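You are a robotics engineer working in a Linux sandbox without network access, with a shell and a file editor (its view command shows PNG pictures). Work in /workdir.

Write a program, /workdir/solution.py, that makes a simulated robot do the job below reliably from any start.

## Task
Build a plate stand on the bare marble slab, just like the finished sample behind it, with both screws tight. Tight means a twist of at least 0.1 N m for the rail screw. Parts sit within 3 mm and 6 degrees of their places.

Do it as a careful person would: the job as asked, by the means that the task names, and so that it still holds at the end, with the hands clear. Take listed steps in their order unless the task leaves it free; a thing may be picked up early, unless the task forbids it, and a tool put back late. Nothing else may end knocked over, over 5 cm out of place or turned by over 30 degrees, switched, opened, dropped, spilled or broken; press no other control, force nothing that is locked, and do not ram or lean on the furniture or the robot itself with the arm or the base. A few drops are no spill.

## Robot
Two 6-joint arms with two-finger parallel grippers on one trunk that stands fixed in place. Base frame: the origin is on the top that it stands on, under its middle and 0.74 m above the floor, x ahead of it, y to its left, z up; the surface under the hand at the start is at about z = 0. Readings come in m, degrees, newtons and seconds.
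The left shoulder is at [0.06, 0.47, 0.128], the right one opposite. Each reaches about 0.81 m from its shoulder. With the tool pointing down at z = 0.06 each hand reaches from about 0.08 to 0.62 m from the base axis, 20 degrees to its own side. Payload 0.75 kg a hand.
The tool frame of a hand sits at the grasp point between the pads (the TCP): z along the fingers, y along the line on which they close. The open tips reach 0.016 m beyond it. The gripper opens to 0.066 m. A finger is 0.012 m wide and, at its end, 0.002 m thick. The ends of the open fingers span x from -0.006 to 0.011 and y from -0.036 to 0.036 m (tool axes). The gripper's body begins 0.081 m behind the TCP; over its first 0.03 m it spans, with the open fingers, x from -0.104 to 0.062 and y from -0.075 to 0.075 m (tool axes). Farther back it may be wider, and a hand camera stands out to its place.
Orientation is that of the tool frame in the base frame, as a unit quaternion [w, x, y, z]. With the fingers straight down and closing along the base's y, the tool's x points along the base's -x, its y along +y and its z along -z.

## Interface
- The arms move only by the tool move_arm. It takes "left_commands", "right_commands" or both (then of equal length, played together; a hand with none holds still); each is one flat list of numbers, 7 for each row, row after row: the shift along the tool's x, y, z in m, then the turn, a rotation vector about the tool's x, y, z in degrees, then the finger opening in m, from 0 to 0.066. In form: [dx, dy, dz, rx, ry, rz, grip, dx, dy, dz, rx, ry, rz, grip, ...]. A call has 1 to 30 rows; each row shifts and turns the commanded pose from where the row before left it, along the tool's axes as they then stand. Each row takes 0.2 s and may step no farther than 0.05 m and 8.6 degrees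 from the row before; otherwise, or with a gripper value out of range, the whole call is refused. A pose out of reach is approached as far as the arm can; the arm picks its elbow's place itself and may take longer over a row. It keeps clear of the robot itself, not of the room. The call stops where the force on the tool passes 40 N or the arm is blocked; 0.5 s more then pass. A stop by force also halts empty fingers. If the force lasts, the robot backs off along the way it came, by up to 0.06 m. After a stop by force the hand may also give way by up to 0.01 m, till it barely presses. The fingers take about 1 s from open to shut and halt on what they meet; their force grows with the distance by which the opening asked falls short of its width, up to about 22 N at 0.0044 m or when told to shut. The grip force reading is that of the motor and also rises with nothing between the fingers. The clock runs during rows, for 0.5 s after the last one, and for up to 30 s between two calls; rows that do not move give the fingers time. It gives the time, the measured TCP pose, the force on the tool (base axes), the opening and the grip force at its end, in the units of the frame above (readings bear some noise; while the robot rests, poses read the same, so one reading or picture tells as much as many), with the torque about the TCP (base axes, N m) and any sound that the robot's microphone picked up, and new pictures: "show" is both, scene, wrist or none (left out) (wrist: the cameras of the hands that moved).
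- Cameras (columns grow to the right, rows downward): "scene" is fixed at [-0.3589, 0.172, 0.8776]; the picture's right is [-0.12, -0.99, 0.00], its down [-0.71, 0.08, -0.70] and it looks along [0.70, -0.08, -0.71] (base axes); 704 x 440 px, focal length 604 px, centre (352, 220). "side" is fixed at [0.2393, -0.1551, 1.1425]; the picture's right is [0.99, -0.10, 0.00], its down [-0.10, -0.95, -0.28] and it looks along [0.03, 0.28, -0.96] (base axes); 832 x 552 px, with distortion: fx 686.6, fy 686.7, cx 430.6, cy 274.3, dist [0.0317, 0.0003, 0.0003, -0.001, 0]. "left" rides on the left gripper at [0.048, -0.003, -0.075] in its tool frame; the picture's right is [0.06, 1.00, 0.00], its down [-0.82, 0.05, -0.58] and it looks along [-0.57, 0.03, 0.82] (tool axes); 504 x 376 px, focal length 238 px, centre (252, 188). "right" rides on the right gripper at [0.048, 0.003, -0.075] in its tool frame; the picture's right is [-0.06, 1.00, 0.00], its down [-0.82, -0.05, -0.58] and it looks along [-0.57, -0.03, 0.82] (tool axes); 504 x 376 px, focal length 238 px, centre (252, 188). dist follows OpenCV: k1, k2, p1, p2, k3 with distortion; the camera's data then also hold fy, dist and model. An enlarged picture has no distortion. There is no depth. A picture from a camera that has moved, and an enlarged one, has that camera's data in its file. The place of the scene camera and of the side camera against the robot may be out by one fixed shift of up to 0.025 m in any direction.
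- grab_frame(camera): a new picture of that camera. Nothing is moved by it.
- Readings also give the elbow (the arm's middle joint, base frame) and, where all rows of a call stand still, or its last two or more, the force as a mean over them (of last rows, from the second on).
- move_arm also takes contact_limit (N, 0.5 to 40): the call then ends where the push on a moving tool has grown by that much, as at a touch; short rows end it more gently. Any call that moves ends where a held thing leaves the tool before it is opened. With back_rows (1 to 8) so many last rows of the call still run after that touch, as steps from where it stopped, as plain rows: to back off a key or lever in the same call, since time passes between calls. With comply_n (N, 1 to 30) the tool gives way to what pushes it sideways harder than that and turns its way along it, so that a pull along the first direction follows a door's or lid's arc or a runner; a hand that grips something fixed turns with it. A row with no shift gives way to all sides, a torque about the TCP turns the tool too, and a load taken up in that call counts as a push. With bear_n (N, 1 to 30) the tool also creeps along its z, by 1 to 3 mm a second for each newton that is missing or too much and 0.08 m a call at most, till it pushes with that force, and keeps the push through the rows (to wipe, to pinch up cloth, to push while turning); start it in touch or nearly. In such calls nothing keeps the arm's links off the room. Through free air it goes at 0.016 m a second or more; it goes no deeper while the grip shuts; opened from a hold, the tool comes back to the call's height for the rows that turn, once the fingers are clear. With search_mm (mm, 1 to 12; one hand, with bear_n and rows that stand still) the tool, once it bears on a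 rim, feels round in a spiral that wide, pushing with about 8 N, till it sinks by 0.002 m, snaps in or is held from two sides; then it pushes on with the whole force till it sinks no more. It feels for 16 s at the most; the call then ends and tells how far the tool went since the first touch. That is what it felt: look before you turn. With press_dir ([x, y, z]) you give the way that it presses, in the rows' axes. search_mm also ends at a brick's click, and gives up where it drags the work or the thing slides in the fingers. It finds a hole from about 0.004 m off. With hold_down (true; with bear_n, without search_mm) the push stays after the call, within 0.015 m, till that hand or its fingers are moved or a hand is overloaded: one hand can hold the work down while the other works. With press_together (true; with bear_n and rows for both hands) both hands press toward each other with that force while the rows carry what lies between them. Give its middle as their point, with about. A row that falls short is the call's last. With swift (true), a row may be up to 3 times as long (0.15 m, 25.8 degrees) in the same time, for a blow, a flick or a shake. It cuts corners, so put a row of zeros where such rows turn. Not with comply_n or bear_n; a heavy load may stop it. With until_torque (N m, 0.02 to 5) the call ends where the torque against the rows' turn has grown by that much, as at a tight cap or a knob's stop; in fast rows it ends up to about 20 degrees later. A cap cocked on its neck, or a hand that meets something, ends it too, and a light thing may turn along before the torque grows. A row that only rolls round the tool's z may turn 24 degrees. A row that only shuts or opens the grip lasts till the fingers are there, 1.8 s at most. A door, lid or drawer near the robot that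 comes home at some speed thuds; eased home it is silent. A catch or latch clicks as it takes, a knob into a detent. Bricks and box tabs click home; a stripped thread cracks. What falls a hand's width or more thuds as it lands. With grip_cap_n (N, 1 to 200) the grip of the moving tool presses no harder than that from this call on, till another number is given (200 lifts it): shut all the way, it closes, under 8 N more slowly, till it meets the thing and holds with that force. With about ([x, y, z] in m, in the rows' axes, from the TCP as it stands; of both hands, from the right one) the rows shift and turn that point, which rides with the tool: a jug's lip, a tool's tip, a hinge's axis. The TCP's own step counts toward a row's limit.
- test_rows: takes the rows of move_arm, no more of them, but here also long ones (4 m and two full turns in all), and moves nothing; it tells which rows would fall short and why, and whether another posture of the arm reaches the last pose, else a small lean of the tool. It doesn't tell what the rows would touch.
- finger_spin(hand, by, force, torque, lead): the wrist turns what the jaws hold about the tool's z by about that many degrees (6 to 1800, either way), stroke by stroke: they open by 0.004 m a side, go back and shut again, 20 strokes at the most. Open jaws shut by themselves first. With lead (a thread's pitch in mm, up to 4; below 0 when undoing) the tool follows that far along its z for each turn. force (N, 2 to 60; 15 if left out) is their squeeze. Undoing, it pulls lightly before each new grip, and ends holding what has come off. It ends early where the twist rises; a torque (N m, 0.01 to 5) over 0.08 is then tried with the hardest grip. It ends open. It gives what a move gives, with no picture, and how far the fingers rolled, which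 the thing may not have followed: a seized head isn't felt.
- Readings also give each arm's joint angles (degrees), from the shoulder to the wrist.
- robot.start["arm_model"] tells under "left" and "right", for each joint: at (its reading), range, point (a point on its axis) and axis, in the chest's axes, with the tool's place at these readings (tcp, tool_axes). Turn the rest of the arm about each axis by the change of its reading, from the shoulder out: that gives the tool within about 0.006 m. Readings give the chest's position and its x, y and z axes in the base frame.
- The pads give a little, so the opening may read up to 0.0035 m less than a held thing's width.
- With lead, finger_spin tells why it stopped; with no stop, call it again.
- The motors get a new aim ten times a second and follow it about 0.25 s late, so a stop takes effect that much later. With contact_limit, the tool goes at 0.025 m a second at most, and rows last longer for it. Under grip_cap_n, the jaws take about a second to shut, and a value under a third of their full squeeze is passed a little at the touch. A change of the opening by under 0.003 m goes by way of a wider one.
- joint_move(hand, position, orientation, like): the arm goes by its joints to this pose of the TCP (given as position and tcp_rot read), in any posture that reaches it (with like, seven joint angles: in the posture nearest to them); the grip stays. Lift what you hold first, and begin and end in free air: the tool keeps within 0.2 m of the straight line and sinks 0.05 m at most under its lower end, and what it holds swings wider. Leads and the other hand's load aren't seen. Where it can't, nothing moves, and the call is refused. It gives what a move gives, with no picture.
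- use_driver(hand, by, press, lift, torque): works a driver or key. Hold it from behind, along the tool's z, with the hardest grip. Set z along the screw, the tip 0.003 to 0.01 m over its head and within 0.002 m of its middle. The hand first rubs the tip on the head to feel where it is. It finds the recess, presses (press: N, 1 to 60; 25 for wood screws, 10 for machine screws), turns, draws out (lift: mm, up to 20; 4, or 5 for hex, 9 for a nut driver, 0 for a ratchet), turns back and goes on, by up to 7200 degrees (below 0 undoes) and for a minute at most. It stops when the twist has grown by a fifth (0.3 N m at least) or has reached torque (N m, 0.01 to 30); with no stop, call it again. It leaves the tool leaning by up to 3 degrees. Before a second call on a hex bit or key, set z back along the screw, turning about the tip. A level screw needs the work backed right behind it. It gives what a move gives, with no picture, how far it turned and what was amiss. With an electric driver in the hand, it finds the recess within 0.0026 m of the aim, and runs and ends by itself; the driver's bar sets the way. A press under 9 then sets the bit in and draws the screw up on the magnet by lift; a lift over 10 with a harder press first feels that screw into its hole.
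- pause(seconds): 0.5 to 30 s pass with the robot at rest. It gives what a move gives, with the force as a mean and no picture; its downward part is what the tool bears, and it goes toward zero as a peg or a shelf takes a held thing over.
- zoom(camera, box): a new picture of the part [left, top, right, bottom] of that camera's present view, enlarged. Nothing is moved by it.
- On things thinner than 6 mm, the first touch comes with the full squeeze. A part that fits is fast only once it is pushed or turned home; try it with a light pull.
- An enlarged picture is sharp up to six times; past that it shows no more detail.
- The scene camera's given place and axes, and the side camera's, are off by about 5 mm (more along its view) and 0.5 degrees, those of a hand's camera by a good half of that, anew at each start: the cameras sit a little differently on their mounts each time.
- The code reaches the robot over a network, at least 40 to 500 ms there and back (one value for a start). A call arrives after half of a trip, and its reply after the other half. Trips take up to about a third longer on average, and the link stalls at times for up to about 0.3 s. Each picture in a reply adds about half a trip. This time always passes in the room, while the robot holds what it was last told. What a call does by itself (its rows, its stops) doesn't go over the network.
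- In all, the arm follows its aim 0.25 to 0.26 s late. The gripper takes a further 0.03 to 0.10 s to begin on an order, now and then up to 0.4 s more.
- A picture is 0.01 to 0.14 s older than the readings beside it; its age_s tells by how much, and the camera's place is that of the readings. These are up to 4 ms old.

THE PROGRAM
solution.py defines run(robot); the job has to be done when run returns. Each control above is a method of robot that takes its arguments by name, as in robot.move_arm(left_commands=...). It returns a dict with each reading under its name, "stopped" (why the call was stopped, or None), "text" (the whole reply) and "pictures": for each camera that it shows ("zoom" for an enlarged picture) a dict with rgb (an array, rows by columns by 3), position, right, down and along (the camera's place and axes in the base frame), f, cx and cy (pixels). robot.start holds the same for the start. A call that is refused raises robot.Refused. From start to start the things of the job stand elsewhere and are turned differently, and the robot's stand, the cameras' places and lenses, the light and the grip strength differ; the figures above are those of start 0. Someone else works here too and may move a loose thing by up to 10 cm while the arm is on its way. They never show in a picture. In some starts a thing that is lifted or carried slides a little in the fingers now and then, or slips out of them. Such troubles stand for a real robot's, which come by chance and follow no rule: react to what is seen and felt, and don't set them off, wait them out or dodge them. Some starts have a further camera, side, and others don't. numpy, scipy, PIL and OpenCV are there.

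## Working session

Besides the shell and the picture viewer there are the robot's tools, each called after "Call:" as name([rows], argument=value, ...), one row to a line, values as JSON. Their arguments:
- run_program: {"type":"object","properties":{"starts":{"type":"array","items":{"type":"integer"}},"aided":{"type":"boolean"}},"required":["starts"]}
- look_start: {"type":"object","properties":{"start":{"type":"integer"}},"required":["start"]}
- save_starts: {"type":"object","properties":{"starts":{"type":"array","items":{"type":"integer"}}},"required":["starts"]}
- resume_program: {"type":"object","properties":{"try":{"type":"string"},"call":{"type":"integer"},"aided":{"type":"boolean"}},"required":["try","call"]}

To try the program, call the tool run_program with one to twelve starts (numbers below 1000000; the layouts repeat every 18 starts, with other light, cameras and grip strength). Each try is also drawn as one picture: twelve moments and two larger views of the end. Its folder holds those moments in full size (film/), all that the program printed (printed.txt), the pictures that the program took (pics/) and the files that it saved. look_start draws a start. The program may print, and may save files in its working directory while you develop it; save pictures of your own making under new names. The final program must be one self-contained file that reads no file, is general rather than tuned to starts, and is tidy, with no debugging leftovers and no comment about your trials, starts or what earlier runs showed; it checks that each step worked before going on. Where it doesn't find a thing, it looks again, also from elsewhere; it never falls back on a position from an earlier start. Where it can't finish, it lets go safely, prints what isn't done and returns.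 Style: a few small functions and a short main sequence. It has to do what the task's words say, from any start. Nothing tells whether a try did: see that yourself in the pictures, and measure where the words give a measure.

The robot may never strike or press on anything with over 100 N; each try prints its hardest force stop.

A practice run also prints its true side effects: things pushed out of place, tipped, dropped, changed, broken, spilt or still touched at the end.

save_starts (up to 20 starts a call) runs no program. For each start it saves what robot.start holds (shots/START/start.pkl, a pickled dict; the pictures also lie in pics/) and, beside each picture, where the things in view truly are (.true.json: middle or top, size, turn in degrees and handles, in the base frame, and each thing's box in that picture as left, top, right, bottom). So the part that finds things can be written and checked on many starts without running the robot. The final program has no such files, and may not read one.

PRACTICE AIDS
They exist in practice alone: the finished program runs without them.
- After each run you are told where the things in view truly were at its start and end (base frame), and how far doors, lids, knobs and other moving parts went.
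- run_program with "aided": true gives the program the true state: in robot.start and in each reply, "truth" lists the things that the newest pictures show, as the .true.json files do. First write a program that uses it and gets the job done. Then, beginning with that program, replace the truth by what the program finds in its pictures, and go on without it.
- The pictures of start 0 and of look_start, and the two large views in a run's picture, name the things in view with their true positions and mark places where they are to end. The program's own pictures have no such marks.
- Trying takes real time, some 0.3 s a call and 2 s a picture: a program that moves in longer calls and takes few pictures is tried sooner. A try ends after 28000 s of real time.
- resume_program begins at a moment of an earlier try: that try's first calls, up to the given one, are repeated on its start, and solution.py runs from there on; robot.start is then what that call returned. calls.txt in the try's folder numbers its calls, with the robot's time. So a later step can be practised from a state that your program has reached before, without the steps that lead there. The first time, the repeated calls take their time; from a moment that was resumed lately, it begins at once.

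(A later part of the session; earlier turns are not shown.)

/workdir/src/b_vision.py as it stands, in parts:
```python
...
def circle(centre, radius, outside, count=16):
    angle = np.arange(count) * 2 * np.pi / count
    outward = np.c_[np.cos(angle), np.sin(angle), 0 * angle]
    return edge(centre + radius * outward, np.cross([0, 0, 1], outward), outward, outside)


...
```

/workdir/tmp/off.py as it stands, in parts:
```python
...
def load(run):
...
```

```bash
cd /workdir; cat src/c_things.py src/d_motion.py src/e_survey.py
```

```text
# ---------------------------------------------------------------- things

TABLE = SimpleNamespace(pose=np.eye(4), top=0.0)
ALL_ROUND = np.radians(np.arange(-180, 180, 15))


def cloud(low, high, step=0.005):
    """Points on the faces of a box."""
    sides = [np.linspace(a, b, int((b - a) / step) + 2) for a, b in zip(low, high)]
    points = np.stack(np.meshgrid(*sides), -1).reshape(-1, 3)
    return points[((points == low) | (points == high)).any(1)]


def solid(size, step=0.005):
    return cloud(np.multiply(size, (-0.5, -0.5, 0)), np.multiply(size, (0.5, 0.5, 1)), step)


def post(radius, height):
    rim = circle((0, 0, 0), radius, OTHER, int(radius / 0.001) + 3)[:, :3]
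    return np.vstack([rim + (0, 0, z) for z in np.linspace(0, height, int(height / 0.005) + 2)])


def grip_at(point, pitch, depth=0.0):
    """A pose of the tool in a part's frame, facing its -y, that has the point between the pads."""
    return tool_pose(point, -90, pitch) @ shift(-PAD, 0, -depth)


class Thing:
    """Something to be seen and kept clear of. Its seat is its pose on its base: a thing, the arm or the table."""
    base = seat = None
    sure, alias = 0.45, 0.0

    @property
    def pose(self):
        return self.base.pose @ self.seat

    @property
    def root(self):
        return self.base.root if isinstance(self.base, Thing) else self

    def settle(self, base, place):
        self.base, self.seat = base, inv(base.pose) @ place


class Slab(Thing):
    name, top, points = "slab", SLAB[2], solid(SLAB, 0.01)

    def edges(self, eye):
        ring = [facing(circle((0, RING_Y, z), radius, np.multiply((0.5, -1), way), 32), eye, way * side)
                for radius, way in ((0.029, 1), (0.026, -1)) for z, side in ((self.top, 1), (0.025, -1))]
        inserts = [circle((x, RAIL_Y + RAIL_END, self.top), 0.0052, (1, -0.5)) for x in RAIL_X]
        return np.vstack([rectangle(SLAB, self.top, DARK), *ring, *inserts])


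class Block(Thing):
    """The block that the pegs and screws stand in at first."""
    name, top, points = "block", 0.0215, cloud((-0.042, -0.13, 0), (0.042, 0.095, 0.022))
    yaws, alias = np.radians(np.arange(0, 360, 2)), 0.036

    def __init__(self):
        self.slots = []

    def stock(self, part, x, y):
        part.base, part.seat = self, shift(x, y, 0.006)
        self.slots.append((part, part.seat))
        return part

    @property
    def marks(self):
        return [(*slot[:2, 3], part.length + slot[2, 3] - 0.001, part.radius, part.surround) if part.base is self
                else (*slot[:2, 3], self.top, part.shank, LIGHT) for part, slot in self.slots]

    def edges(self, eye):
        return np.vstack([moved(above(part.edges, slot, self.top), slot)(eye) if part.base is self
                          else circle((*slot[:2, 3], self.top), part.shank + 0.0007, LIGHT)
                          for part, slot in self.slots])


class Part(Thing):
    """A part of the stand. Its foot meets the rim of its place at the height entry over its home on its support."""
    spins = turns = ALL_ROUND
    foot, swings, vantage, placed = (0, 0, 0), False, None, False
    play = np.array([0.003, 0.0003, 0.003, 0.005, 0.05, 0.005])

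    def __init__(self, support, home):
        self.support, self.home = support, home

    @property
    def height(self):
        return apply(inv(self.support.pose @ self.home) @ self.pose, self.foot)[2]


class Beaker(Part):
    name, width, gap, entry, sure = "beaker", 0.0487, OPEN, 0.008, 0.2
    points, yaws = post(0.025, 0.085), [0]
    grips = [grip_at((0, 0, z), pitch) for z, pitch in ((0.05, 32), (0.05, 42), (0.06, 20))]
    marks = [(0, 0, z, 0.025, WARM) for z in (0.085, 0.04, 0.001)]

    def edges(self, eye):
        wall = cylinder(eye, 0.0245, 0, 0.085, (0.5, 1), 0.0015)
        return np.vstack([wall[wall[:, 2] < 0.083], facing(circle((0, 0, 0.085), 0.025, DARK, 40), eye),
                          facing(circle((0, 0, 0.085), 0.025, OTHER, 40), eye, -1),
                          circle((0, 0, 0.085), 0.0218, LIGHT, 40)])


class Rail(Part):
    name, width, gap, entry, top, alias = "rail", 0.0216, 0.033, 0.014, RAIL[2], 0.038
    points, foot, swings, vantage = solid(RAIL), (0, -RAIL_END, 0), True, tool_pose((0, 0.085, 0.125), -90, 5)
    spins, turns, yaws = (0, np.pi), (0,), np.radians(np.arange(0, 180, 2))
    grips = [grip_at((0, y, 0.021 + abs(pitch) / 15000), pitch)
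             for y in (0, 0.02, -0.02, 0.04, -0.04) for pitch in (12, 0, 25, -12, 40)]
    holes = [(y, 0.00515) for y in PEG_HOLES] + [(y, 0.0033) for y in (-RAIL_END, RAIL_END)]
    marks = [(0, y, RAIL[2], radius, LIGHT) for y, radius in holes]

    def edges(self, eye):
        return np.vstack([rectangle(RAIL, self.top, COLD), *(circle((0, y, self.top), r, WARM) for y, r in self.holes)])


class Screw(Part):
    name, width, gap, entry = "screw", 0.0098, 0.022, 0.022
    length, radius, shank, surround = 0.032, 0.0055, 0.003, WARM
    points, turns, vantage = post(0.0055, 0.032), (0,), tool_pose((0, 0, 0.062), -90)
    play = np.array([0.001, 0.0006, 0.001, 0.04, 0.05, 0.005])
    grips = [grip_at((0, 0, 0.03), pitch, 0.012) for pitch in (0, 15, -15, 30)]

    def edges(self, eye):
        shank = cylinder(eye, 0.0031, 0, 0.028, (-1, 1), 0.0008, 0.001)
        return np.vstack([shank[shank[:, 2] < 0.028 - self.radius * (eye[2] - 0.028) / norm(eye[:2])],
                          cylinder(eye, self.radius, 0.028, self.length, WARM, 0.0008, 0.001)])


class Peg(Part):
    name, width, gap, entry = "peg", 0.0086, 0.024, 0.015
    radius, shank, surround = 0.005, 0.005, DARK

    def __init__(self, support, home, length):
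        super().__init__(support, home)
        self.length, self.points = length, post(self.radius, length)
        self.grips = [grip_at((0, 0, length - 0.015), pitch) for pitch in (25, 12, 0, 35, -15)]

    def edges(self, eye):
        return cylinder(eye, self.radius, 0, self.length, OTHER, 0.002)


# ---------------------------------------------------------------- moving among the things

FINGER_SECTIONS = np.array([(-0.081, -0.03, 0.025, 0.043), (-0.04, -0.015, 0.02, 0.026), (-0.02, -0.008, 0.014, 0.016),
                            (0, -0.006, 0.011, 0.007), (TIP, -0.006, 0.011, 0.003)])
HAND_BODY = np.vstack([cloud((x0, -y, z0), (x1, y, z1), 0.012) for x0, x1, y, z0, z1 in (
    (-0.035, 0.025, 0.076, -0.11, -0.075), (0.02, 0.066, 0.016, -0.098, -0.066), (-0.105, 0, 0.028, -0.15, -0.081),
    (-0.035, 0.035, 0.04, -0.2, -0.11))])
ROBOT_BODY = np.vstack([post(0.05, 0.06), post(0.022, 0.17), post(0.1, 0.02) + SHOULDER * (1, 1, 0),
                        post(0.06, 0.1) + SHOULDER * (1, 1, 0)])
BEHIND_SLAB = np.vstack([cloud((x, -0.1, 0), (0.4, y, z), 0.01)
                         for x, y, z in ((0.235, 0.22, 0.02), (0.255, 0.38, 0.06), (0.265, 0.22, 0.13))])
HIGH, LOW, NEAR_BY = 0.135, 0.065, 0.05


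def hand_points(opening):
    levels = np.linspace(-0.081, TIP, 17)
    sections = zip(*(np.interp(levels, FINGER_SECTIONS[:, 0], column) for column in FINGER_SECTIONS.T))
    finger = np.array([(x, opening / 2 + y, z) for z, x0, x1, thick in sections
                       for x in np.linspace(x0, x1, 5) for y in np.linspace(0, thick, 3)])
    return np.vstack([finger, finger * (1, -1, 1), HAND_BODY])


def clearance(room, body, tools):
    """The least distance between a body that rides on the tool and the room, up to 2 cm."""
    points = np.vstack([apply(tool, body) for tool in tools])
    gap = room.query(points[points[:, 2] < 0.15], distance_upper_bound=0.02)[0].min(initial=0.02)
    return gap if points[:, 2].min() > 0 else 0.0


def reachable(tool):
    q = inverse(tool)
    return q is not None and q[2] > np.radians(34)


def within_reach(tool):
    """A pose, drawn toward the shoulder or away from it as far as is needed to reach it."""
    way = (SHOULDER - tool[:3, 3]) * [1, 1, 0]
    for part in sorted(np.arange(-0.6, 0.6, 0.01), key=abs):
        if reachable(pose(part * way) @ tool):
            return pose(part * way) @ tool
    raise Trouble("a pose is out of reach")


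def raised(tool, body, level):
    lack = level - apply(tool, body)[:, 2].min()
    return within_reach(shift(z=lack) @ tool) if lack > 0 else tool


def backed_off(tool, level):
    """A pose, drawn back along the fingers till their tips are at a level, and no less than NEAR_BY."""
    return tool @ shift(z=min(-NEAR_BY, TIP + (level - tool[2, 3]) / tool[2, 2]))


class Bench:
    """The things on the table, and the arm among them."""

    def __init__(self, arm):
        self.arm, self.slab, self.block = arm, Slab(), Block()
        self.beaker = Beaker(self.slab, shift(0, RING_Y, SLAB[2]))
        self.rails = [Rail(self.slab, shift(x, RAIL_Y, SLAB[2])) for x in RAIL_X[::-1]]
        self.screws, self.pegs = [], []
        for rail, length, x in zip(self.rails, (0.105, 0.065), (0.024, -0.024)):
            self.screws.append(self.block.stock(Screw(rail, shift(0, RAIL_END, -0.002)), x, -0.112))
            self.pegs += [self.block.stock(Peg(rail, shift(0, y, 0.005), length), x, 0.036 * (2 - k))
                          for k, y in enumerate(PEG_HOLES)]
        self.parts = [self.beaker, *self.rails, *self.screws, *self.pegs]

    @property
    def held(self):
        return next((part for part in self.parts if part.base is self.arm), None)

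    def room(self, without=None):
        things = [thing for thing in (self.slab, self.block, *self.parts)
                  if thing is not without and thing.root.base is TABLE]
        behind = [apply(self.slab.pose, BEHIND_SLAB)] if self.slab.base else []
        return cKDTree(np.vstack([ROBOT_BODY, *behind, *(apply(thing.pose, thing.points) for thing in things)]))

    def travel(self, tool, lowest=0.0):
        """Goes up, across and down to a pose, no higher than is needed to pass over everything."""
        arm, part, room = self.arm, self.held, self.room()
        body = (np.vstack([hand_points(part.width), apply(part.seat, part.points)]) if part
                else hand_points(max(arm.grip, arm.opening)))
        ways = []
        for level in np.arange(lowest, 0.19, 0.012):
            ends = [raised(end, body, level) for end in (arm.pose, tool)]
            path = [raised(step, body, level) for step in arm.sweep(*ends)]
            ways.append((min(clearance(room, body, path), 0.011), -level, path))
            if ways[-1][0] > 0.01:
                break
        path = max(ways, key=lambda way: way[:2])[2]
        for leg in (straight(arm.pose, path[0]), path, straight(path[-1], tool)):
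            if norm(to_vector(inv(arm.pose) @ leg[-1]) / np.repeat([0.003, 0.02], 3)) > 1:
                arm.follow(leg)

    def strain(self, room, body, tool, others):
        """How awkward a pose is to work at, with the other poses that go with it; infinite if it can't be done."""
        if not all(map(reachable, [tool, *others])):
            return np.inf
        q = np.array([inverse(each) for each in [tool, *others]])
        gap = clearance(room, body, [tool, *others])
        if gap < 0.0025 or abs(q - q[0]).max() > 1.2:
            return np.inf
        margin = np.minimum(q - JOINT_LOW, JOINT_HIGH - q).min()
        return (q[0, 3] / 0.8) ** 2 + (q[0, 5] / 2) ** 2 + 0.1 / (margin + 0.02) + (0.012 / gap) ** 2


# ---------------------------------------------------------------- calibrating on the slab, and finding the parts

LOOSE = np.repeat([0.03, 0.1], 3)
FLAT = np.array([0.006, 0.006, 0.001, 0.005, 0.005, 0.05])
NEAR = np.array([0.002, 0.002, 0.001, 0.005, 0.005, 0.015])
SLAB_VIEWS = ((-90, 0, 0), (-75, 25, 0), (-60, 5, 22), (-50, 10, -25), (0, 0, 0), (20, 0, -20),
              (-125, 15, 10), (-165, 0, 15))
OVERVIEWS = [[tool_pose((x, y, 0.27), yaw) for y in ys] for x, yaw, ys in (
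    (0.31, -90, (0.1, 0.25, 0.4, 0.55)), (0.22, -60, (0.15, 0.25, 0.35)), (0.42, -100, (0.2, 0.35, 0.5, 0.65)))]


def spot_slab(view):
    """Places where a view shows a pale, unwarm oblong of the slab's size."""
    area, cell, yaws = (-0.1, -0.45, 0.75, 0.45), 0.005, np.radians(np.arange(-40, 41, 4))
    drawn, valid = plan(view, 0.3 * np.log(view.bright + 0.01) - abs(view.warm) / (view.bright + 0.01), SLAB[2],
                        area, cell)
    scores = []
    for yaw in yaws:
        x, y = kernel_grid(0.2, cell, yaw)
        beyond = np.maximum(abs(x) - SLAB[0] / 2, abs(y) - SLAB[1] / 2)
        inside, cover = patch_mean(drawn, valid, beyond < 0)
        outside, _ = patch_mean(drawn, valid, (beyond > 0) & (beyond < 0.025))
        scores.append((inside - outside) * np.clip(cover / 0.7, 0, 1))
    return [place for _, place in peaks(scores, yaws, area, cell, 2, 0.12)]


def find_slab(bench):
    for place, yaw in (((0.3, 0.17, 0.26), -90), ((0.24, 0.14, 0.26), -60), ((0.36, 0.2, 0.26), -110)):
        bench.travel(tool_pose(place, yaw), HIGH)
        view = bench.arm.look()
        fits = [Fit(view, bench.slab.edges, guess, LOOSE, (16, 16, 10, 6, 4, 2, 2)) for guess in spot_slab(view)]
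        fits = [fit for fit in fits if fit.share > 0.6 and fit.count > 100]
        if fits:
            return min(fits, key=lambda fit: fit.pose[0, 3])
    raise Trouble("the slab was not found")


def calibrate(arm, fits, nominal):
    """Finds the joint offsets, camera mount and lean of the stand that bring all sightings of the slab to agree."""
    spread = np.r_[[0.01] * 2, [0.06] * 3, [0.003] * 3, [0.005] * 3, 0.004, 0.01, 0.01, 1, 1, 1]
    floor = np.diag(np.repeat([1.5e-4, 5e-4], 3) ** 2)
    weights = [np.linalg.cholesky(inv(fit.doubt + floor)).T for fit in fits]

    def errors(x):
        arm.offsets, arm.mount = np.r_[0, x[:5]], nominal @ from_vector(x[5:11])
        arm.stand = pose(SHOULDER) @ from_vector([0, 0, *x[11:14], 0]) @ pose(-SHOULDER)
        back = inv(on_table(*x[14:]))
        return np.concatenate([w @ to_vector(back @ fit.pose) for w, fit in zip(weights, fits)] + [x / spread])

    start = np.r_[np.zeros(14), fits[-1].pose[:2, 3], heading(fits[-1].pose)]
    result = least_squares(errors, start, x_scale=np.minimum(spread, 0.03), max_nfev=6)
    result = least_squares(errors, result.x, x_scale=np.minimum(spread, 0.03), loss="cauchy", f_scale=2, max_nfev=6)
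    misfit = np.sqrt(np.mean(errors(result.x) ** 2))
    return on_table(*result.x[14:]), misfit


def study_slab(bench):
    """Looks at the bare slab from many sides and calibrates the arm on it."""
    arm, nominal = bench.arm, bench.arm.mount
    for _ in range(3):
        fits = [find_slab(bench)]
        slab, misfit = calibrate(arm, fits, nominal)
        for yaw, pitch, roll in SLAB_VIEWS:
            ahead = 0.08 * abs(np.sin(np.radians(yaw)))
            bench.travel(within_reach(slab @ tool_pose((0, 0.02, 0.02), yaw, pitch, roll) @ shift(ahead, 0, -0.19)), HIGH)
            fit = Fit(arm.look(), bench.slab.edges, slab, LOOSE, (16, 10, 6, 4, 2, 2))
            if fit.share > 0.6:
                fits.append(fit)
                slab, misfit = calibrate(arm, fits, nominal)
        if len(fits) >= len(SLAB_VIEWS) - 1 and misfit < 1.5:
            return bench.slab.settle(TABLE, slab)
    raise Trouble("the views of the slab do not agree")


def levelled(place):
    return on_table(*place[:2, 3], heading(place))


def refit(bench, view, thing, spread=NEAR, shifts=(0,)):
    """Corrects the place of a thing, with all that it stands on, from a view; tells whether it was seen there."""
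    root = thing.root
    view = view.without(apply(part.pose, part.points) for part in bench.parts
                        if part is not thing and part.root.base and (part.root is not thing or thing is bench.slab))
    guess = levelled(root.seat) @ inv(root.seat) @ thing.pose
    fit = max((Fit(view, thing.edges, guess @ shift(0, y), spread) for y in shifts), key=lambda fit: fit.count)
    seen = fit.share > 0.45 and fit.count > 25
    if seen:
        root.seat = fit.pose @ inv(thing.pose) @ root.seat
    return seen


def is_free(bench, place, thing):
    """Whether a place is neither the sample's nor that of another thing of the same kind."""
    x, y, _ = apply(inv(bench.slab.pose), place[:3, 3])
    twins = [part for part in bench.parts if part.name == thing.name and part.root.base is TABLE]
    return not (x > 0.24 and y < 0.22) and all(abs(apply(inv(twin.pose), place[:3, 3])[:2] / (0.02, 0.2)).max() > 1
                                               for twin in twins)


def survey(bench, things):
    """Finds things on the table, looking from one row of places and then from others."""
    for tools in OVERVIEWS:
        views = []
        for tool in tools:
            bench.arm.grip = OPEN
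            bench.travel(within_reach(tool), HIGH)
            views.append(bench.arm.look())
        for thing in (thing for thing in things if not thing.base):
            for score, guess in spot(views, thing.marks, thing.yaws, 8):
                fit = max((Fit(view, thing.edges, guess, FLAT, (4, 3, 2, 2)) for view in views), key=lambda f: f.count)
                if score > thing.sure and fit.share > 0.4 and is_free(bench, guess, thing):
                    thing.settle(TABLE, levelled(fit.pose))
                    break
        if all(thing.base for thing in things):
            return
    raise Trouble("not found: " + ", ".join(thing.name for thing in things if not thing.base))
```

```bash
cd /workdir; cat src/f_job.py; cat tmp/dev.py; cat tmp/show.py; cat tmp/off.py
```

```text
# ---------------------------------------------------------------- taking a part

IN_HOLE = np.array([0.0008, 0.0008, 0.002, 0.04, 0.04, 0.02])


def sight(part, view, spread=IN_HOLE):
    """Corrects a part's seat on its base from a view; tells whether it was seen there."""
    fit = Fit(view, above(part.edges, part.seat, part.base.top), part.pose, spread, (8, 6, 4, 2, 2))
    if fit.share > 0.5:
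        part.settle(part.base, fit.pose)
    return fit.share > 0.5


def placing(bench, part, grip, room):
    """The least awkward way to hold a part at its home with a grip: (strain, turn about its axis)."""
    body, options = hand_points(part.gap), []
    for angle in part.turns:
        tool = part.support.pose @ part.home @ turn(2, angle) @ grip
        others = [tool @ shift(z=-NEAR_BY), shift(z=part.entry + 0.03) @ tool]
        options.append((bench.strain(room, body, tool, others), angle))
    return min(options)


def choose_grip(bench, part):
    """The turn about its axis and the grip that make both taking and placing a part least awkward."""
    room, body, options = bench.room(without=part), hand_points(part.gap), []
    for rank, grip in enumerate(part.grips):
        later = placing(bench, part, grip, room)[0] + 0.15 * rank
        for spin in part.spins if later < np.inf else ():
            tool = part.pose @ turn(2, spin) @ grip
            others = [tool @ shift(z=-NEAR_BY), tool @ shift(z=-NEAR_BY / 2), shift(z=0.05) @ tool]
            options.append((later + bench.strain(room, body, tool, others), spin, rank, [others[0], tool, others[2]]))
    for strain, spin, rank, tools in sorted(options, key=lambda option: option[0])[:40]:
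        if strain < np.inf and bench.arm.can_reach(tools):
            return turn(2, spin), part.grips[rank]
    raise Trouble("the hand can't get at the " + part.name)


def locate(bench, part):
    """Corrects the place of a loose part from a new picture."""
    view, root = bench.arm.look(), part.root
    seen = refit(bench, view, root, FLAT, root.alias * np.array([0, 1, -1]))
    if seen and root is not part and part.name != "screw":
        seen = sight(part, view)
    if not seen:
        root.base = None
        raise Trouble("the " + part.name + " is not where it was")


def fetch(bench, part):
    """Takes up a part, after looking at it from afar and from near by."""
    arm = bench.arm
    if not part.root.base:
        survey(bench, [part.root])
    spin, grip = choose_grip(bench, part)

    def grasp():
        return part.pose @ spin @ grip

    arm.grip = OPEN
    bench.travel(within_reach(backed_off(grasp(), HIGH)), HIGH - 0.02)
    locate(bench, part)
    if norm(arm.pose[:3, 3] - grasp()[:3, 3]) > NEAR_BY + 0.025:
        arm.grip = part.gap + 0.015 if part.gap < 0.05 else OPEN
        arm.move(grasp() @ shift(z=-NEAR_BY))
        locate(bench, part)
    arm.fingers(part.gap)
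    arm.move(grasp() @ shift(z=-0.02), 0.6)
    arm.move(grasp(), 0.3)
    if norm(arm.miss(grasp(), (0, 0, 0))) > 0.0045:
        raise Trouble("the fingers met something beside the " + part.name)
    arm.fingers(0)
    if abs(arm.opening - part.width) > 0.002:
        raise Trouble("the fingers missed the " + part.name)
    part.settle(arm, part.pose @ spin)
    part.seat = pose(apply(part.seat, grip[:3, 3]) * (1, 0, 1)) @ inv(grip)
    arm.move(shift(z=0.025) @ arm.pose, 0.25, free=False)


# ---------------------------------------------------------------- putting it in its place

def inspect(part, view):
    """Finds how a part sits in the fingers, in which it may have swung or slid; tells whether it was seen."""
    seats = [shift(PAD) @ turn(1, angle) @ shift(-PAD) @ part.seat @ shift(z=-slide)
             for angle in (0, 0.07, -0.07, 0.15, -0.15) for slide in (0, 0.005)]
    model = above(part.edges, inv(part.support.pose) @ part.pose, part.support.top)
    fit, seat = max(((Fit(view, moved(model, seat), view.arm.pose, part.play), seat) for seat in seats),
                    key=lambda pair: pair[0].count)
    if fit.share > 0.35:
        part.settle(view.arm, fit.pose @ seat)
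    return fit.share > 0.35


def lower(arm, part, target):
    """Lowers a part step by step till it is home or meets something; tells whether it has gone in."""
    arm.move(target(part.entry + 0.005), 0.4)
    for step, height in enumerate(np.linspace(part.entry - 0.005, -0.001, int(part.entry / 0.006) + 1)):
        arm.move(target(height), 0.2, free=False)
        if part.swings and step == 0:
            inspect(part, arm.look())
        if part.height > height + 0.0028:
            break
    return part.height < part.entry - 0.005


def insert(bench, part):
    """Brings the held part into its place, trying a little farther round each time that it lands on the rim."""
    arm, nudge = bench.arm, np.eye(4)
    angle = placing(bench, part, inv(part.seat), bench.room())[1]

    def target(height):
        return part.support.pose @ part.home @ shift(z=height) @ nudge @ turn(2, angle) @ inv(part.seat)

    if part.swings:
        bench.travel(within_reach(part.support.pose @ part.home @ part.vantage), LOW)
        refit(bench, arm.look(), part.support)
    bench.travel(target(part.entry + 0.022), LOW)
    for attempt in range(16):
        view = arm.look()
        if not inspect(part, view):
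            raise Trouble("the " + part.name + " is not seen in the fingers")
        refit(bench, view, part.support)
        if part.name == "screw":
            view = arm.zoom(view, part.pose[:3, 3])
            inspect(part, view)
            refit(bench, view, part.support)
        nudge = turn(2, 2.4 * attempt) @ shift(0.0004 * np.sqrt(max(attempt - 1, 0))) @ turn(2, -2.4 * attempt)
        if lower(arm, part, target):
            return
        arm.move(shift(z=0.015) @ arm.pose, 0.4)
    raise Trouble("the " + part.name + " does not go into its place")


def survey_home(bench, part):
    arm = bench.arm
    if part.vantage is not None:
        arm.grip = OPEN
        bench.travel(within_reach(part.support.pose @ part.home @ part.vantage))
    view = arm.look()
    refit(bench, view, part.support)
    return view


def check(bench, part):
    """Looks at a part that was put in its place; gives how it stands relative to its home."""
    if not sight(part, survey_home(bench, part), np.maximum(IN_HOLE, 0.002)):
        raise Trouble("the " + part.name + " is not seen in its place")
    return inv(part.home) @ part.seat


def release(bench, part):
    """Lets go of a part and looks whether it is home."""
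    arm = bench.arm
    arm.fingers(part.gap)
    part.base, part.seat = part.support, part.home
    arm.move(arm.pose @ shift(z=-0.02), 0.4, free=False)
    arm.grip = min(OPEN, part.gap + 0.015)
    arm.move(arm.pose @ shift(z=0.02 - NEAR_BY))
    if norm(check(bench, part)[:3, 3]) > 0.003:
        raise Trouble("the " + part.name + " is not home")
    part.placed = True


# ---------------------------------------------------------------- screws

def seize(bench, screw, x, roll):
    """Shuts the fingertips on a screw's head, which then lies x off the hand's axis, with the wrist rolled so far."""
    arm, head = bench.arm, apply(screw.support.pose, (0, RAIL_END, RAIL[2]))
    yaw = np.degrees(np.arctan2(*(head - SHOULDER)[1::-1])) + roll
    tool = tool_pose(head, yaw) @ shift(-x, 0, -TIP - 0.0018)
    arm.grip = 0.019
    bench.travel(shift(z=0.016) @ tool)
    arm.move(tool, 0.3, free=False)
    arm.fingers(0)
    return abs(arm.opening - screw.width) < 0.001


def twist(bench, screw, torque):
    """One stroke on a screw, long for a light torque and else short; tells whether the screw withstood it."""
    arm = bench.arm
    x, angle, step = (0, 300, 24) if torque < 0.1 else (PAD, 48, 4)
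    withstood = seize(bench, screw, x, angle / 2) and arm.roll(angle, step, x, until_torque=torque)
    arm.fingers(0.019)
    arm.move(shift(z=0.015) @ arm.pose, 0.5, free=False)
    if not arm.anchored:
        arm.anchor()
    survey_home(bench, screw)
    return withstood


def tighten(bench, screw):
    """Turns a screw down, twists it as hard as the fingers can, and tests it twice with the torque that is asked."""
    for _ in range(4):
        any(twist(bench, screw, 0.06) for _ in range(9))
        for _ in range(2):
            twist(bench, screw, 0.16)
        if all(twist(bench, screw, 0.1) for _ in range(2)):
            screw.seat = screw.home = shift(0, RAIL_END, -0.008)
            check(bench, screw)
            return
    raise Trouble("a screw does not get tight")


# ---------------------------------------------------------------- the job

def back_off(bench):
    """Gets the hand into free air after something went wrong."""
    arm, part = bench.arm, bench.held
    if part and arm.opening < part.width - 0.003:
        part.base = part = None
    if not part:
        arm.fingers(min(OPEN, arm.opening + 0.012))
    arm.move(shift(z=0.03) @ arm.pose, 0.4, free=False)
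    arm.anchor()


def mount(bench, part):
    """Takes a part to its place, going back over a step that did not work."""
    for tries_left in range(3, -1, -1):
        try:
            if not part.placed and part.base is not bench.arm:
                fetch(bench, part)
            if not part.placed:
                insert(bench, part)
                release(bench, part)
            if part.name == "screw":
                tighten(bench, part)
            return
        except Trouble as trouble:
            if not tries_left:
                raise
            print("Trying again:", trouble)
            back_off(bench)


def run(robot):
    try:
        park_right_arm(robot)
        bench = Bench(Arm(robot))
        study_slab(bench)
        survey(bench, [bench.beaker, *bench.rails, bench.block])
        for part in bench.parts:
            mount(bench, part)
        bench.travel(OVERVIEWS[0][2], HIGH)
    except Trouble as trouble:
        print("Not done:", trouble)


# ======== development tracing
import pickle, time, traceback
np.set_printoptions(suppress=True, linewidth=220, precision=1)
DEV = SimpleNamespace(calls=0, log=[], fits=[], states={}, trace=open('trace.txt', 'w'), truth=[], bench=None, stats=[], tag='', taps=0, first=0, stack=[])
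def T(*a): print(DEV.calls, *a, file=DEV.trace, flush=True)
def mm(v): return (np.array(v) * 1000).round(1)
def vec(M): e = to_vector(M); return np.r_[e[:3] * 1000, np.degrees(e[3:])].round(1)
class Spy:
    def __init__(s, robot):
        s.r = robot; s.start = robot.start; s.Refused = robot.Refused; DEV.truth = robot.start.get('truth', [])
    def __getattr__(s, name):
        def call(**k):
            try: r = getattr(s.r, name)(**k)
            except Exception as e:
                T('REFUSED', name, e); raise
            DEV.calls += 1
            if r.get('truth'): DEV.truth = r['truth']
            DEV.log.append((name, k, {a: b for a, b in r.items() if a != 'pictures'}))
            extra = [l for l in r['text'].split('\n') if not l.startswith(('clock', 'left_', 'right_', 'chest', 'left joints allow', 'every row'))]
            if extra: T('   !', name, ' / '.join(extra)[:260], 'F', r.get('left_ft_force'))
            return r
        return call
def nearest(part):
    c = [t for t in DEV.truth if part.name in t['name'].split()[-1]]
    if not c or not DEV.bench.slab.base or part.root.base is None: return ''
    p = apply(DEV.W, part.pose[:3, 3]); t = min(c, key=lambda t: norm(np.array(t['centre'][:2]) - p[:2]))
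    return 'true %s z%s tilt %s yaw %s' % (mm(t['centre'][:2]), mm(t['foot_top_z']), t['tilt'], t['yaw'])
def save_state(b):
    things = [b.slab, b.block, *b.parts]; a = b.arm
    code = lambda base: None if base is None else 'T' if base is TABLE else 'A' if base is a else things.index(base)
    DEV.states[DEV.calls] = dict(arm={k: np.array(getattr(a, k)).tolist() for k in ('offsets', 'mount', 'stand', 'trim', 'aim', 'grip')}, W=DEV.W.tolist(),
                                 things=[(code(t.base), None if t.seat is None else t.seat.tolist(), getattr(t, 'placed', False)) for t in things])
def wrap(name, before=None, after=None, owner=None):
    f = getattr(owner, name) if owner else globals()[name]
    def g(*a, **k):
        if before: before(*a, **k)
        DEV.stack.append(name)
        try: r = f(*a, **k)
        except Trouble as e:
            if not hasattr(e, 'told'): e.told = 1; T('TROUBLE in', name, ':', e); DEV.stats.append('!%d' % DEV.calls)
            raise
        finally: DEV.stack.pop()
        if after: after(r, *a, **k)
        return r
    setattr(owner, name, g) if owner else globals().__setitem__(name, g)
def fit_done(r, fit, view, model, guess, *a, **k):
    DEV.fits.append(dict(call=view.call, where='/'.join(DEV.stack[-2:]), edges=np.float32(model(inv(fit.placed)[:3, 3])), clear=np.packbits(view.clear) if 'refit' in DEV.stack[-1:] else None, placed=fit.placed, count=fit.count, share=fit.share, guess=inv(view.camera) @ guess))
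    DEV.last = fit
def view_made(r, view, arm, picture): view.call = DEV.calls; DEV.log[-1][2]['view'] = dict(camera=view.camera, f=view.f, centre=view.centre, mount=arm.mount, opening=arm.opening, q=arm.q)
def slab_known(r, b):
    DEV.bench = b; a = b.arm; DEV.W = np.eye(4); T('calibrated', np.degrees(a.offsets), vec(b.slab.pose), 'misfit %.2f n %d' % DEV.misfit)
def surveyed(r, b, things):
    T('survey', *['%s %s' % (t.name, vec(t.pose)[[0, 1, 5]]) for t in things])
    c = [t for t in DEV.truth if t['name'] == 'rail screw']
    if len(things) > 1 and c: DEV.W = shift(*(0.35, 0) if np.mean([t['centre'][0] for t in c]) > 0.15 else (0.25, 0.05 * (c[0]['centre'][1] > 0.14))) @ inv(b.slab.pose)
def mounting(b, part): DEV.bench = b; save_state(b); DEV.taps = 0; T('=== mount', part.name, b.parts.index(part))
def moved_arm(r, arm, tool, *a, **k):
    p = DEV.bench and DEV.bench.held
    if p and DEV.stack[-1:] == ['lower']:
        H = inv(p.support.pose @ p.home); T('     to', mm(apply(H @ tool @ p.seat, p.foot) - p.foot), 'at', mm(apply(H @ p.pose, p.foot) - p.foot), 'F', arm.reply['left_ft_force'], 'op', mm(arm.opening))
def lowered(r, arm, part, target): DEV.taps += 1; T('   lower', r, mm(part.height))
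def refitted(r, b, view, thing, *a):
    f = max(DEV.fits[-(3 if len(a) > 1 else 1):], key=lambda f: f['count'])
    T('   refit', thing.name, r, f['count'], '%.2f' % f['share'], vec(inv(f['guess']) @ f['placed']))
def inspecting(part, view): DEV.seat = part.seat
def inspected(r, part, view):
    f = max([f for f in DEV.fits if f['call'] == view.call and 'inspect' in f['where']], key=lambda f: f['count'])
    T('   in hand', r, f['count'], '%.2f' % f['share'], vec(inv(DEV.seat) @ part.seat), mm(part.seat[:3, 3]), nearest(part))
def sighted(r, part, view, *a): T('   sight', r, DEV.last.count, '%.2f' % DEV.last.share, vec(inv(part.home) @ part.seat if part.base is part.support else part.seat), nearest(part))
def chosen(r, b, part): T('   grip', [k for k, G in enumerate(part.grips) if G is r[1]], 'q', np.degrees(inverse(part.pose @ r[0] @ r[1])))
wrap('__init__', after=fit_done, owner=Fit); wrap('__init__', after=view_made, owner=View)
wrap('calibrate', after=lambda r, arm, fits, n: setattr(DEV, 'misfit', (r[1], len(fits))))
wrap('study_slab', after=slab_known); wrap('survey', after=surveyed)
wrap('mount', mounting, lambda r, b, p: DEV.stats.append(p.name[0] + str(DEV.taps)))
wrap('lower', after=lowered); wrap('refit', after=refitted); wrap('inspect', inspecting, inspected); wrap('sight', after=sighted); wrap('move', after=moved_arm, owner=Arm); wrap('check')
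wrap('survey_home', after=lambda r, b, p: T('      ', nearest(p)) if 'tighten' in DEV.stack else 0)
wrap('choose_grip', after=chosen)
wrap('locate')
wrap('fetch', after=lambda r, b, p: T('   holding op', mm(b.arm.opening), b.arm.reply['left_gripper_force']))
wrap('insert'); wrap('release'); wrap('back_off'); wrap('tighten', lambda b, p: save_state(b))
wrap('seize', after=lambda r, b, s, x, roll: T('   seize', r, mm(apply(inv(b.arm.pose), apply(s.support.pose, (0, RAIL_END, RAIL[2])))), 'op', mm(b.arm.opening), 'Fz', b.arm.reply['left_ft_force'][2]))
wrap('roll', after=lambda r, arm, *a, **k: T('   roll', r, a, k, 'q5 %.0f' % np.degrees(arm.q[5]), 'Tz', arm.reply['left_wrist_torque'][2], 'Fz', arm.reply['left_ft_force'][2], 'op', mm(arm.opening)), owner=Arm)
real_run = run
def resumed(robot):
    arm = Arm.__new__(Arm); arm.robot, arm.anchored = robot, True
    for k, v in ST['arm'].items(): setattr(arm, k, np.array(v) if k != 'grip' else v)
    arm.take(robot.start); b = Bench(arm); things = [b.slab, b.block, *b.parts]; DEV.W = np.array(ST['W']); DEV.bench = b
    for t, (base, seat, placed) in zip(things, ST['things']):
        t.base = None if base is None else TABLE if base == 'T' else arm if base == 'A' else things[base]
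        t.seat = None if seat is None else np.array(seat); t.placed = placed
    return b
def run(robot):
    t0 = time.time(); robot = Spy(robot)
    try: experiment(robot) if 'experiment' in globals() else real_run(robot)
    except Exception: T(traceback.format_exc()); print(traceback.format_exc()[-400:])
    print(' '.join(DEV.stats), '| %d calls %.0f s' % (DEV.calls, time.time() - t0))
    pickle.dump(dict(log=DEV.log, fits=DEV.fits, states=DEV.states), open('log.pkl', 'wb'))
#!/usr/bin/env python3
"""show.py RUN cols scale call[:where][@x,y,w] ... -> tmp/a.png with the best fit of each kind in these calls"""
import sys,pickle,glob,numpy as np,cv2
exec(open('/workdir/tmp/off.py').read().split('def load(')[0])
def view_of(run,d,call,base=0):
    f=sorted(glob.glob(f'/workdir/runs/{run}/pics/*_left.png')+glob.glob(f'/workdir/runs/{run}/pics/*_zoom.png'),key=lambda n:int(n.split('/')[-1].split('_')[0])); calls=[i+1 for i,l in enumerate(d['log']) if 'view' in l[2]]
    f=f[len(f)-len(calls)+calls.index(call)]
    m=d['log'][call-1][2]['view']; rgb=cv2.imread(f)[:,:,::-1]
    arm=SimpleNamespace(q=m['q'],opening=m['opening'],mount=m['mount'],pose=m['camera']@inv(m['mount'])); arm.tool_at=lambda q:arm.pose
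    v=View(arm,dict(rgb=rgb,f=m['f'],cx=m['centre'][0]+.5,cy=m['centre'][1]+.5)); v.raw=rgb; return v
exec('def draw'+open('/workdir/tmp/off.py').read().split('def draw')[1].split('def commands')[0])
if __name__=='__main__':
    ims=[]; run=sys.argv[1]; k0=float(sys.argv[3])
    for a in sys.argv[4:]:
        if '/' in a: run,a=a.split('/')
        run=glob.glob(f'/workdir/runs/{run}*')[0].split('/')[-1]
        d=pickle.load(open(f'/workdir/runs/{run}/log.pkl','rb'))
        a,_,box=a.partition('@'); call,_,where=a.partition(':'); call=int(call); v=view_of(run,d,call); best={}
        k=k0
        if box: x,y,w=map(int,box.split(',')); k=k0*504/w
        for f in d['fits']:
            if f['call']==call and where in f['where'] and f['count']>=best.get(f['where'],f)['count']: best[f['where']]=f
        im=draw(v,k=k,gamma=.85)
        c0=v.clear
        for f in best.values():
            v.clear=c0 if f.get('clear') is None else np.unpackbits(f['clear'])[:c0.size].reshape(c0.shape); im=draw(v,f['placed'],lambda e:f['edges'],k=k,im=im)
        if box: im=im[max(0,int((y-w*.373)*k)):int((y+w*.373)*k),max(0,int((x-w/2)*k)):int((x+w/2)*k)].copy()
        cv2.putText(im,run[:3]+' '+str(call),(4,16),0,.6,(0,255,255),2); ims.append(im)
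    sheet(ims,int(sys.argv[2]))
import sys,pickle; sys.path.insert(0,'/workdir')
import numpy as np,cv2
exec(open('/workdir/src/a_base.py').read())
import glob
for f in sorted(glob.glob('/workdir/src/[b-y]_*.py')): exec(compile(open(f).read(),f,'exec'))
np.set_printoptions(suppress=True,linewidth=200,precision=2)
Arm.anchor=lambda s:None
def load(run):
    d=pickle.load(open(f'/workdir/runs/{run}/log.pkl','rb'))
    class R: start=d['start']
    arm=Arm(R); arm.nominal=arm.mount; views=[]
    for i,(n,k,r) in enumerate(d['log']):
        if 'left_position' in r: arm.take(r)
        if 'left' in r.get('pictures',{}):
            v=View(arm,r['pictures']['left']); v.raw=r['pictures']['left']['rgb']; v.truth=r.get('truth'); v.i=i+1; v.opening=arm.opening; views.append(v)
    if d.get('offsets') is not None: arm.offsets,arm.mount,arm.stand=d['offsets'],d['mount'],d.get('stand',np.eye(4))
    return d,arm,views
def draw(v,placed=None,model=None,k=2,im=None,col=None,gamma=1):
    if im is None: im=cv2.resize((255*(v.raw[:,:,::-1]/255.)**gamma).astype('u1'),None,fx=k,fy=k,interpolation=cv2.INTER_CUBIC)
    if model is None: return im
    E=model(inv(placed)[:3,3]); vis,found,seen,n=find_edges(v,placed,E,2)
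    at=v.pixels(apply(placed,E[:,:3])); good=found&(norm(seen-at,axis=1)<1)
    for p,a,g in zip((at+.5)*k-.5,vis,good):
        if abs(p).max()<4000: cv2.circle(im,tuple((p*8).astype(int)),9,col or ((0,255,0) if g else (0,0,255) if a else (255,0,0)),-1,cv2.LINE_AA,3)
    return im
def sheet(ims,cols,out='/workdir/tmp/a.png'):
    H=max(i.shape[0] for i in ims);W=max(i.shape[1] for i in ims)
    ims=[np.pad(i if i.ndim==3 else np.dstack([i]*3),((0,H-i.shape[0]),(0,W-i.shape[1]),(0,0))) for i in ims]
    while len(ims)%cols: ims.append(np.zeros_like(ims[0]))
    cv2.imwrite(out,np.vstack([np.hstack(ims[i:i+cols]) for i in range(0,len(ims),cols)]))
def commands(d):
    t=read_tool(d['start']); C=tool_pose(t[:3,3]+[0,0,.004],0); out=[]
    global JOINT_LOW
    JOINT_LOW=JOINT_LOW-.3
    for n,k,r in d['log']:
        if n=='move_arm' and 'left_commands' in k:
            for x in np.reshape(k['left_commands'],(-1,7)): C=C@from_vector(np.r_[x[:3],np.radians(x[3:6])])
        if n=='joint_move': w,x,y,z=k['orientation']; C=pose(k['position'],Rotation.from_quat([x,y,z,w]).as_matrix())
        out.append(C)
    return out
def load7(s):
    d,arm,views=load(f'007_start{s}'); arm.offsets,arm.mount,arm.stand,slab=pickle.load(open('/workdir/tmp/cal8.pkl','rb'))[s]
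    return d,arm,views,slab
def vec(M): e=to_vector(M); return np.r_[e[:3]*1000,np.degrees(e[3:])].round(2)
def bundle(V,make,x,scale,reaches=(4,3,2,2)):
    """make(x,eye)->edges in world; fits x over views"""
    x=np.array(x,float)
    for reach in reaches:
        rows=[]
        for v in V:
            C=v.camera; eye=C[:3,3]; E=make(x,eye); vis,fo,seen,n=find_edges(v,inv(C),E,reach)
            if fo.sum()>5: rows.append((v,inv(C),eye,len(E),fo,seen[fo],n[fo]))
        def err(x):
            out=[]
            for v,P,eye,N,fo,seen,n in rows:
                E=make(x,eye); out.append(((v.pixels(apply(P,E[fo,:3]))-seen)*n).sum(1))
            return np.concatenate(out)
        x=least_squares(err,x,loss='cauchy',f_scale=.4,x_scale=scale,diff_step=None).x
    return x,err(x)
```

View /workdir/start0/pics/000_side.png

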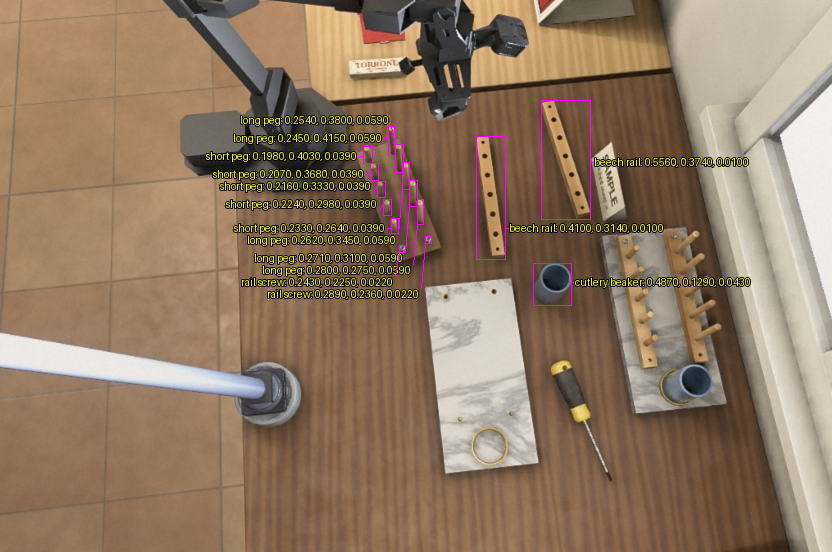

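View /workdir/start0/pics/000_scene.png

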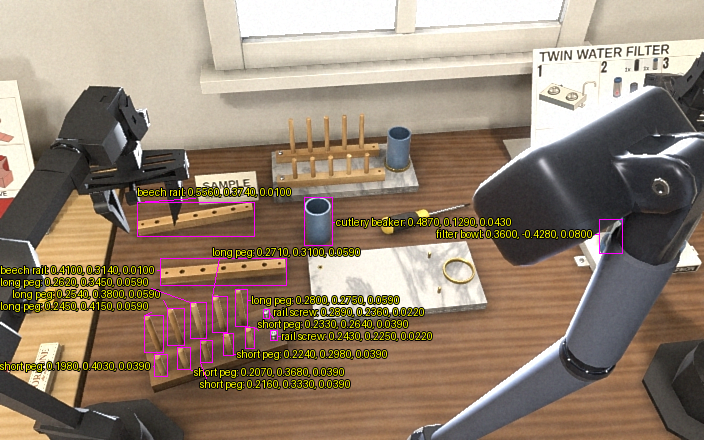

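```bash
cd /workdir; ls shots runs; ls shots/0 shots/0/pics 2>/dev/null; cat tmp/e6.py
```

```text
runs:
002_start0
003_start0
003_start5
004_start0
004_start13
004_start9
005_start0
006_start1
006_start10
007_start0
007_start1
007_start12
007_start13
007_start15
007_start16
007_start2
007_start9
008_start0
009_start2
009_start9
010_start2
011_start2
012_start2
013_start2
014_start0
015_start0
016_start0
017_start0
018_start0
019_start0
020_start9
021_start0
022_start0
022_start4
022_start9
023_start0
023_start13
023_start2
023_start4
023_start7
023_start9
024_start0
024_start2
024_start4
025_start2
025_start4

shots:
0
1
10
11
12
13
14
15
16
17
2
3
4
5
6
7
8
9
shots/0:
pics
start.pkl

shots/0/pics:
000_left.json
000_left.png
000_left.true.json
000_right.json
000_right.png
000_right.true.json
000_scene.json
000_scene.png
000_scene.true.json
000_side.json
000_side.png
000_side.true.json
def pressed(arm, tool, f):
    q = arm.joints(tool); axes, points = joint_axes(q); p = forward(q)[:3, 3]
    tau = (np.cross(p - points, [0, 0, -f]) * axes).sum(1)
    sag, fr = joint_lag(q)
    return q + sag + np.radians([0.2, 0.145, 0.14, 0.5, 0.5, 0.5]) * tau + fr * np.clip(tau / 0.3, -1, 1)
def experiment(robot):
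    park_right_arm(robot); bench = Bench(Arm(robot)); arm = bench.arm
    study_slab(bench); survey(bench, [bench.beaker, *bench.rails, bench.block])
    out = []
    for step, angle in ((24, 200), (4, 48)):
        for lim in (0.02, 0.04, 0.06, 0.02, 0.04, 0.06):
            bench.travel(tool_pose((0.36, 0.2, 0.22), -42 + angle / 2), HIGH); q0 = arm.q[5]
            arm.roll(angle, step, until_torque=lim); out.append('%d/%.2f:%.0f' % (angle, lim, np.degrees(q0 - arm.q[5])))
            if not arm.anchored: arm.anchor()
    print('air', *out)
    for screw in bench.screws:
        spin, grip = choose_grip(bench, screw); grasp = lambda: screw.pose @ spin @ grip
        arm.grip = OPEN; bench.travel(within_reach(backed_off(grasp(), HIGH)), HIGH - 0.02); locate(bench, screw)
        arm.fingers(screw.gap); arm.move(grasp() @ shift(z=-0.02), 0.6); arm.move(grasp() @ shift(z=-0.001), 0.3); F0 = arm.reply['left_ft_force'][2]
        arm.fingers(0); start = arm.pose; out = ['F0 %.1f grip %.1f op %.1f |' % (F0, arm.reply['left_gripper_force'], arm.opening * 1000)]
        for f in range(4, 46, 3):
            aim = pressed(arm, start, f)
            try: arm.play([(arm.aim + aim) / 2, aim, aim, aim, aim])
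            except Trouble as e: out.append('stop'); break
            dz = (arm.pose - start)[2, 3] * 1000
            out.append('%d:%.1fN/%.1f' % (f, arm.reply['left_ft_force'][2], dz))
            if dz < -7: break
        print(*out, 'op %.1f' % (arm.opening * 1000))
        arm.move(arm.pose, free=False); arm.fingers(screw.gap); arm.move(shift(z=0.05) @ arm.pose); arm.anchor()
```

```bash
cd /workdir; cat > tmp/drv1.py <<'E'
import pickle,numpy as np,cv2,json
ims=[]
for s in range(18):
    st=pickle.load(open(f'shots/{s}/start.pkl','rb'))
    P=st['pictures']; cam='side' if 'side' in P else 'scene'; p=P[cam]
    cell=0.0016; x0,x1,y0,y1=0.1,0.72,-0.35,0.3
    xs,ys=np.meshgrid(np.arange(x0,x1,cell),np.arange(y1,y0,-cell))
    W=np.stack([xs,ys,0*xs+0.015],-1)-np.array(p['position'])
    R=np.array([p['right'],p['down'],p['along']]); L=W@R.T
    u=L[...,0]/L[...,2]*p['f']+p['cx']; v=L[...,1]/L[...,2]*p['f']+p['cy']
    im=cv2.remap(p['rgb'][:,:,::-1].copy(),np.float32(u),np.float32(v),cv2.INTER_LINEAR)
    for x in np.arange(0.2,0.71,0.1):
        for y in np.arange(-0.3,0.21,0.1): cv2.circle(im,(int((x-x0)/cell),int((y1-y)/cell)),2,(0,255,0) if abs(y)>.01 else (0,0,255),-1)
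    cv2.putText(im,f'{s} {cam}',(4,16),0,.6,(0,255,255),2); ims.append(im)
cv2.imwrite('tmp/a.png',np.vstack([np.hstack(ims[i:i+5]+[ims[0]*0]*(5-len(ims[i:i+5]))) for i in range(0,18,5)]))
E
python3 tmp/drv1.py
```

```text
(no output)
```

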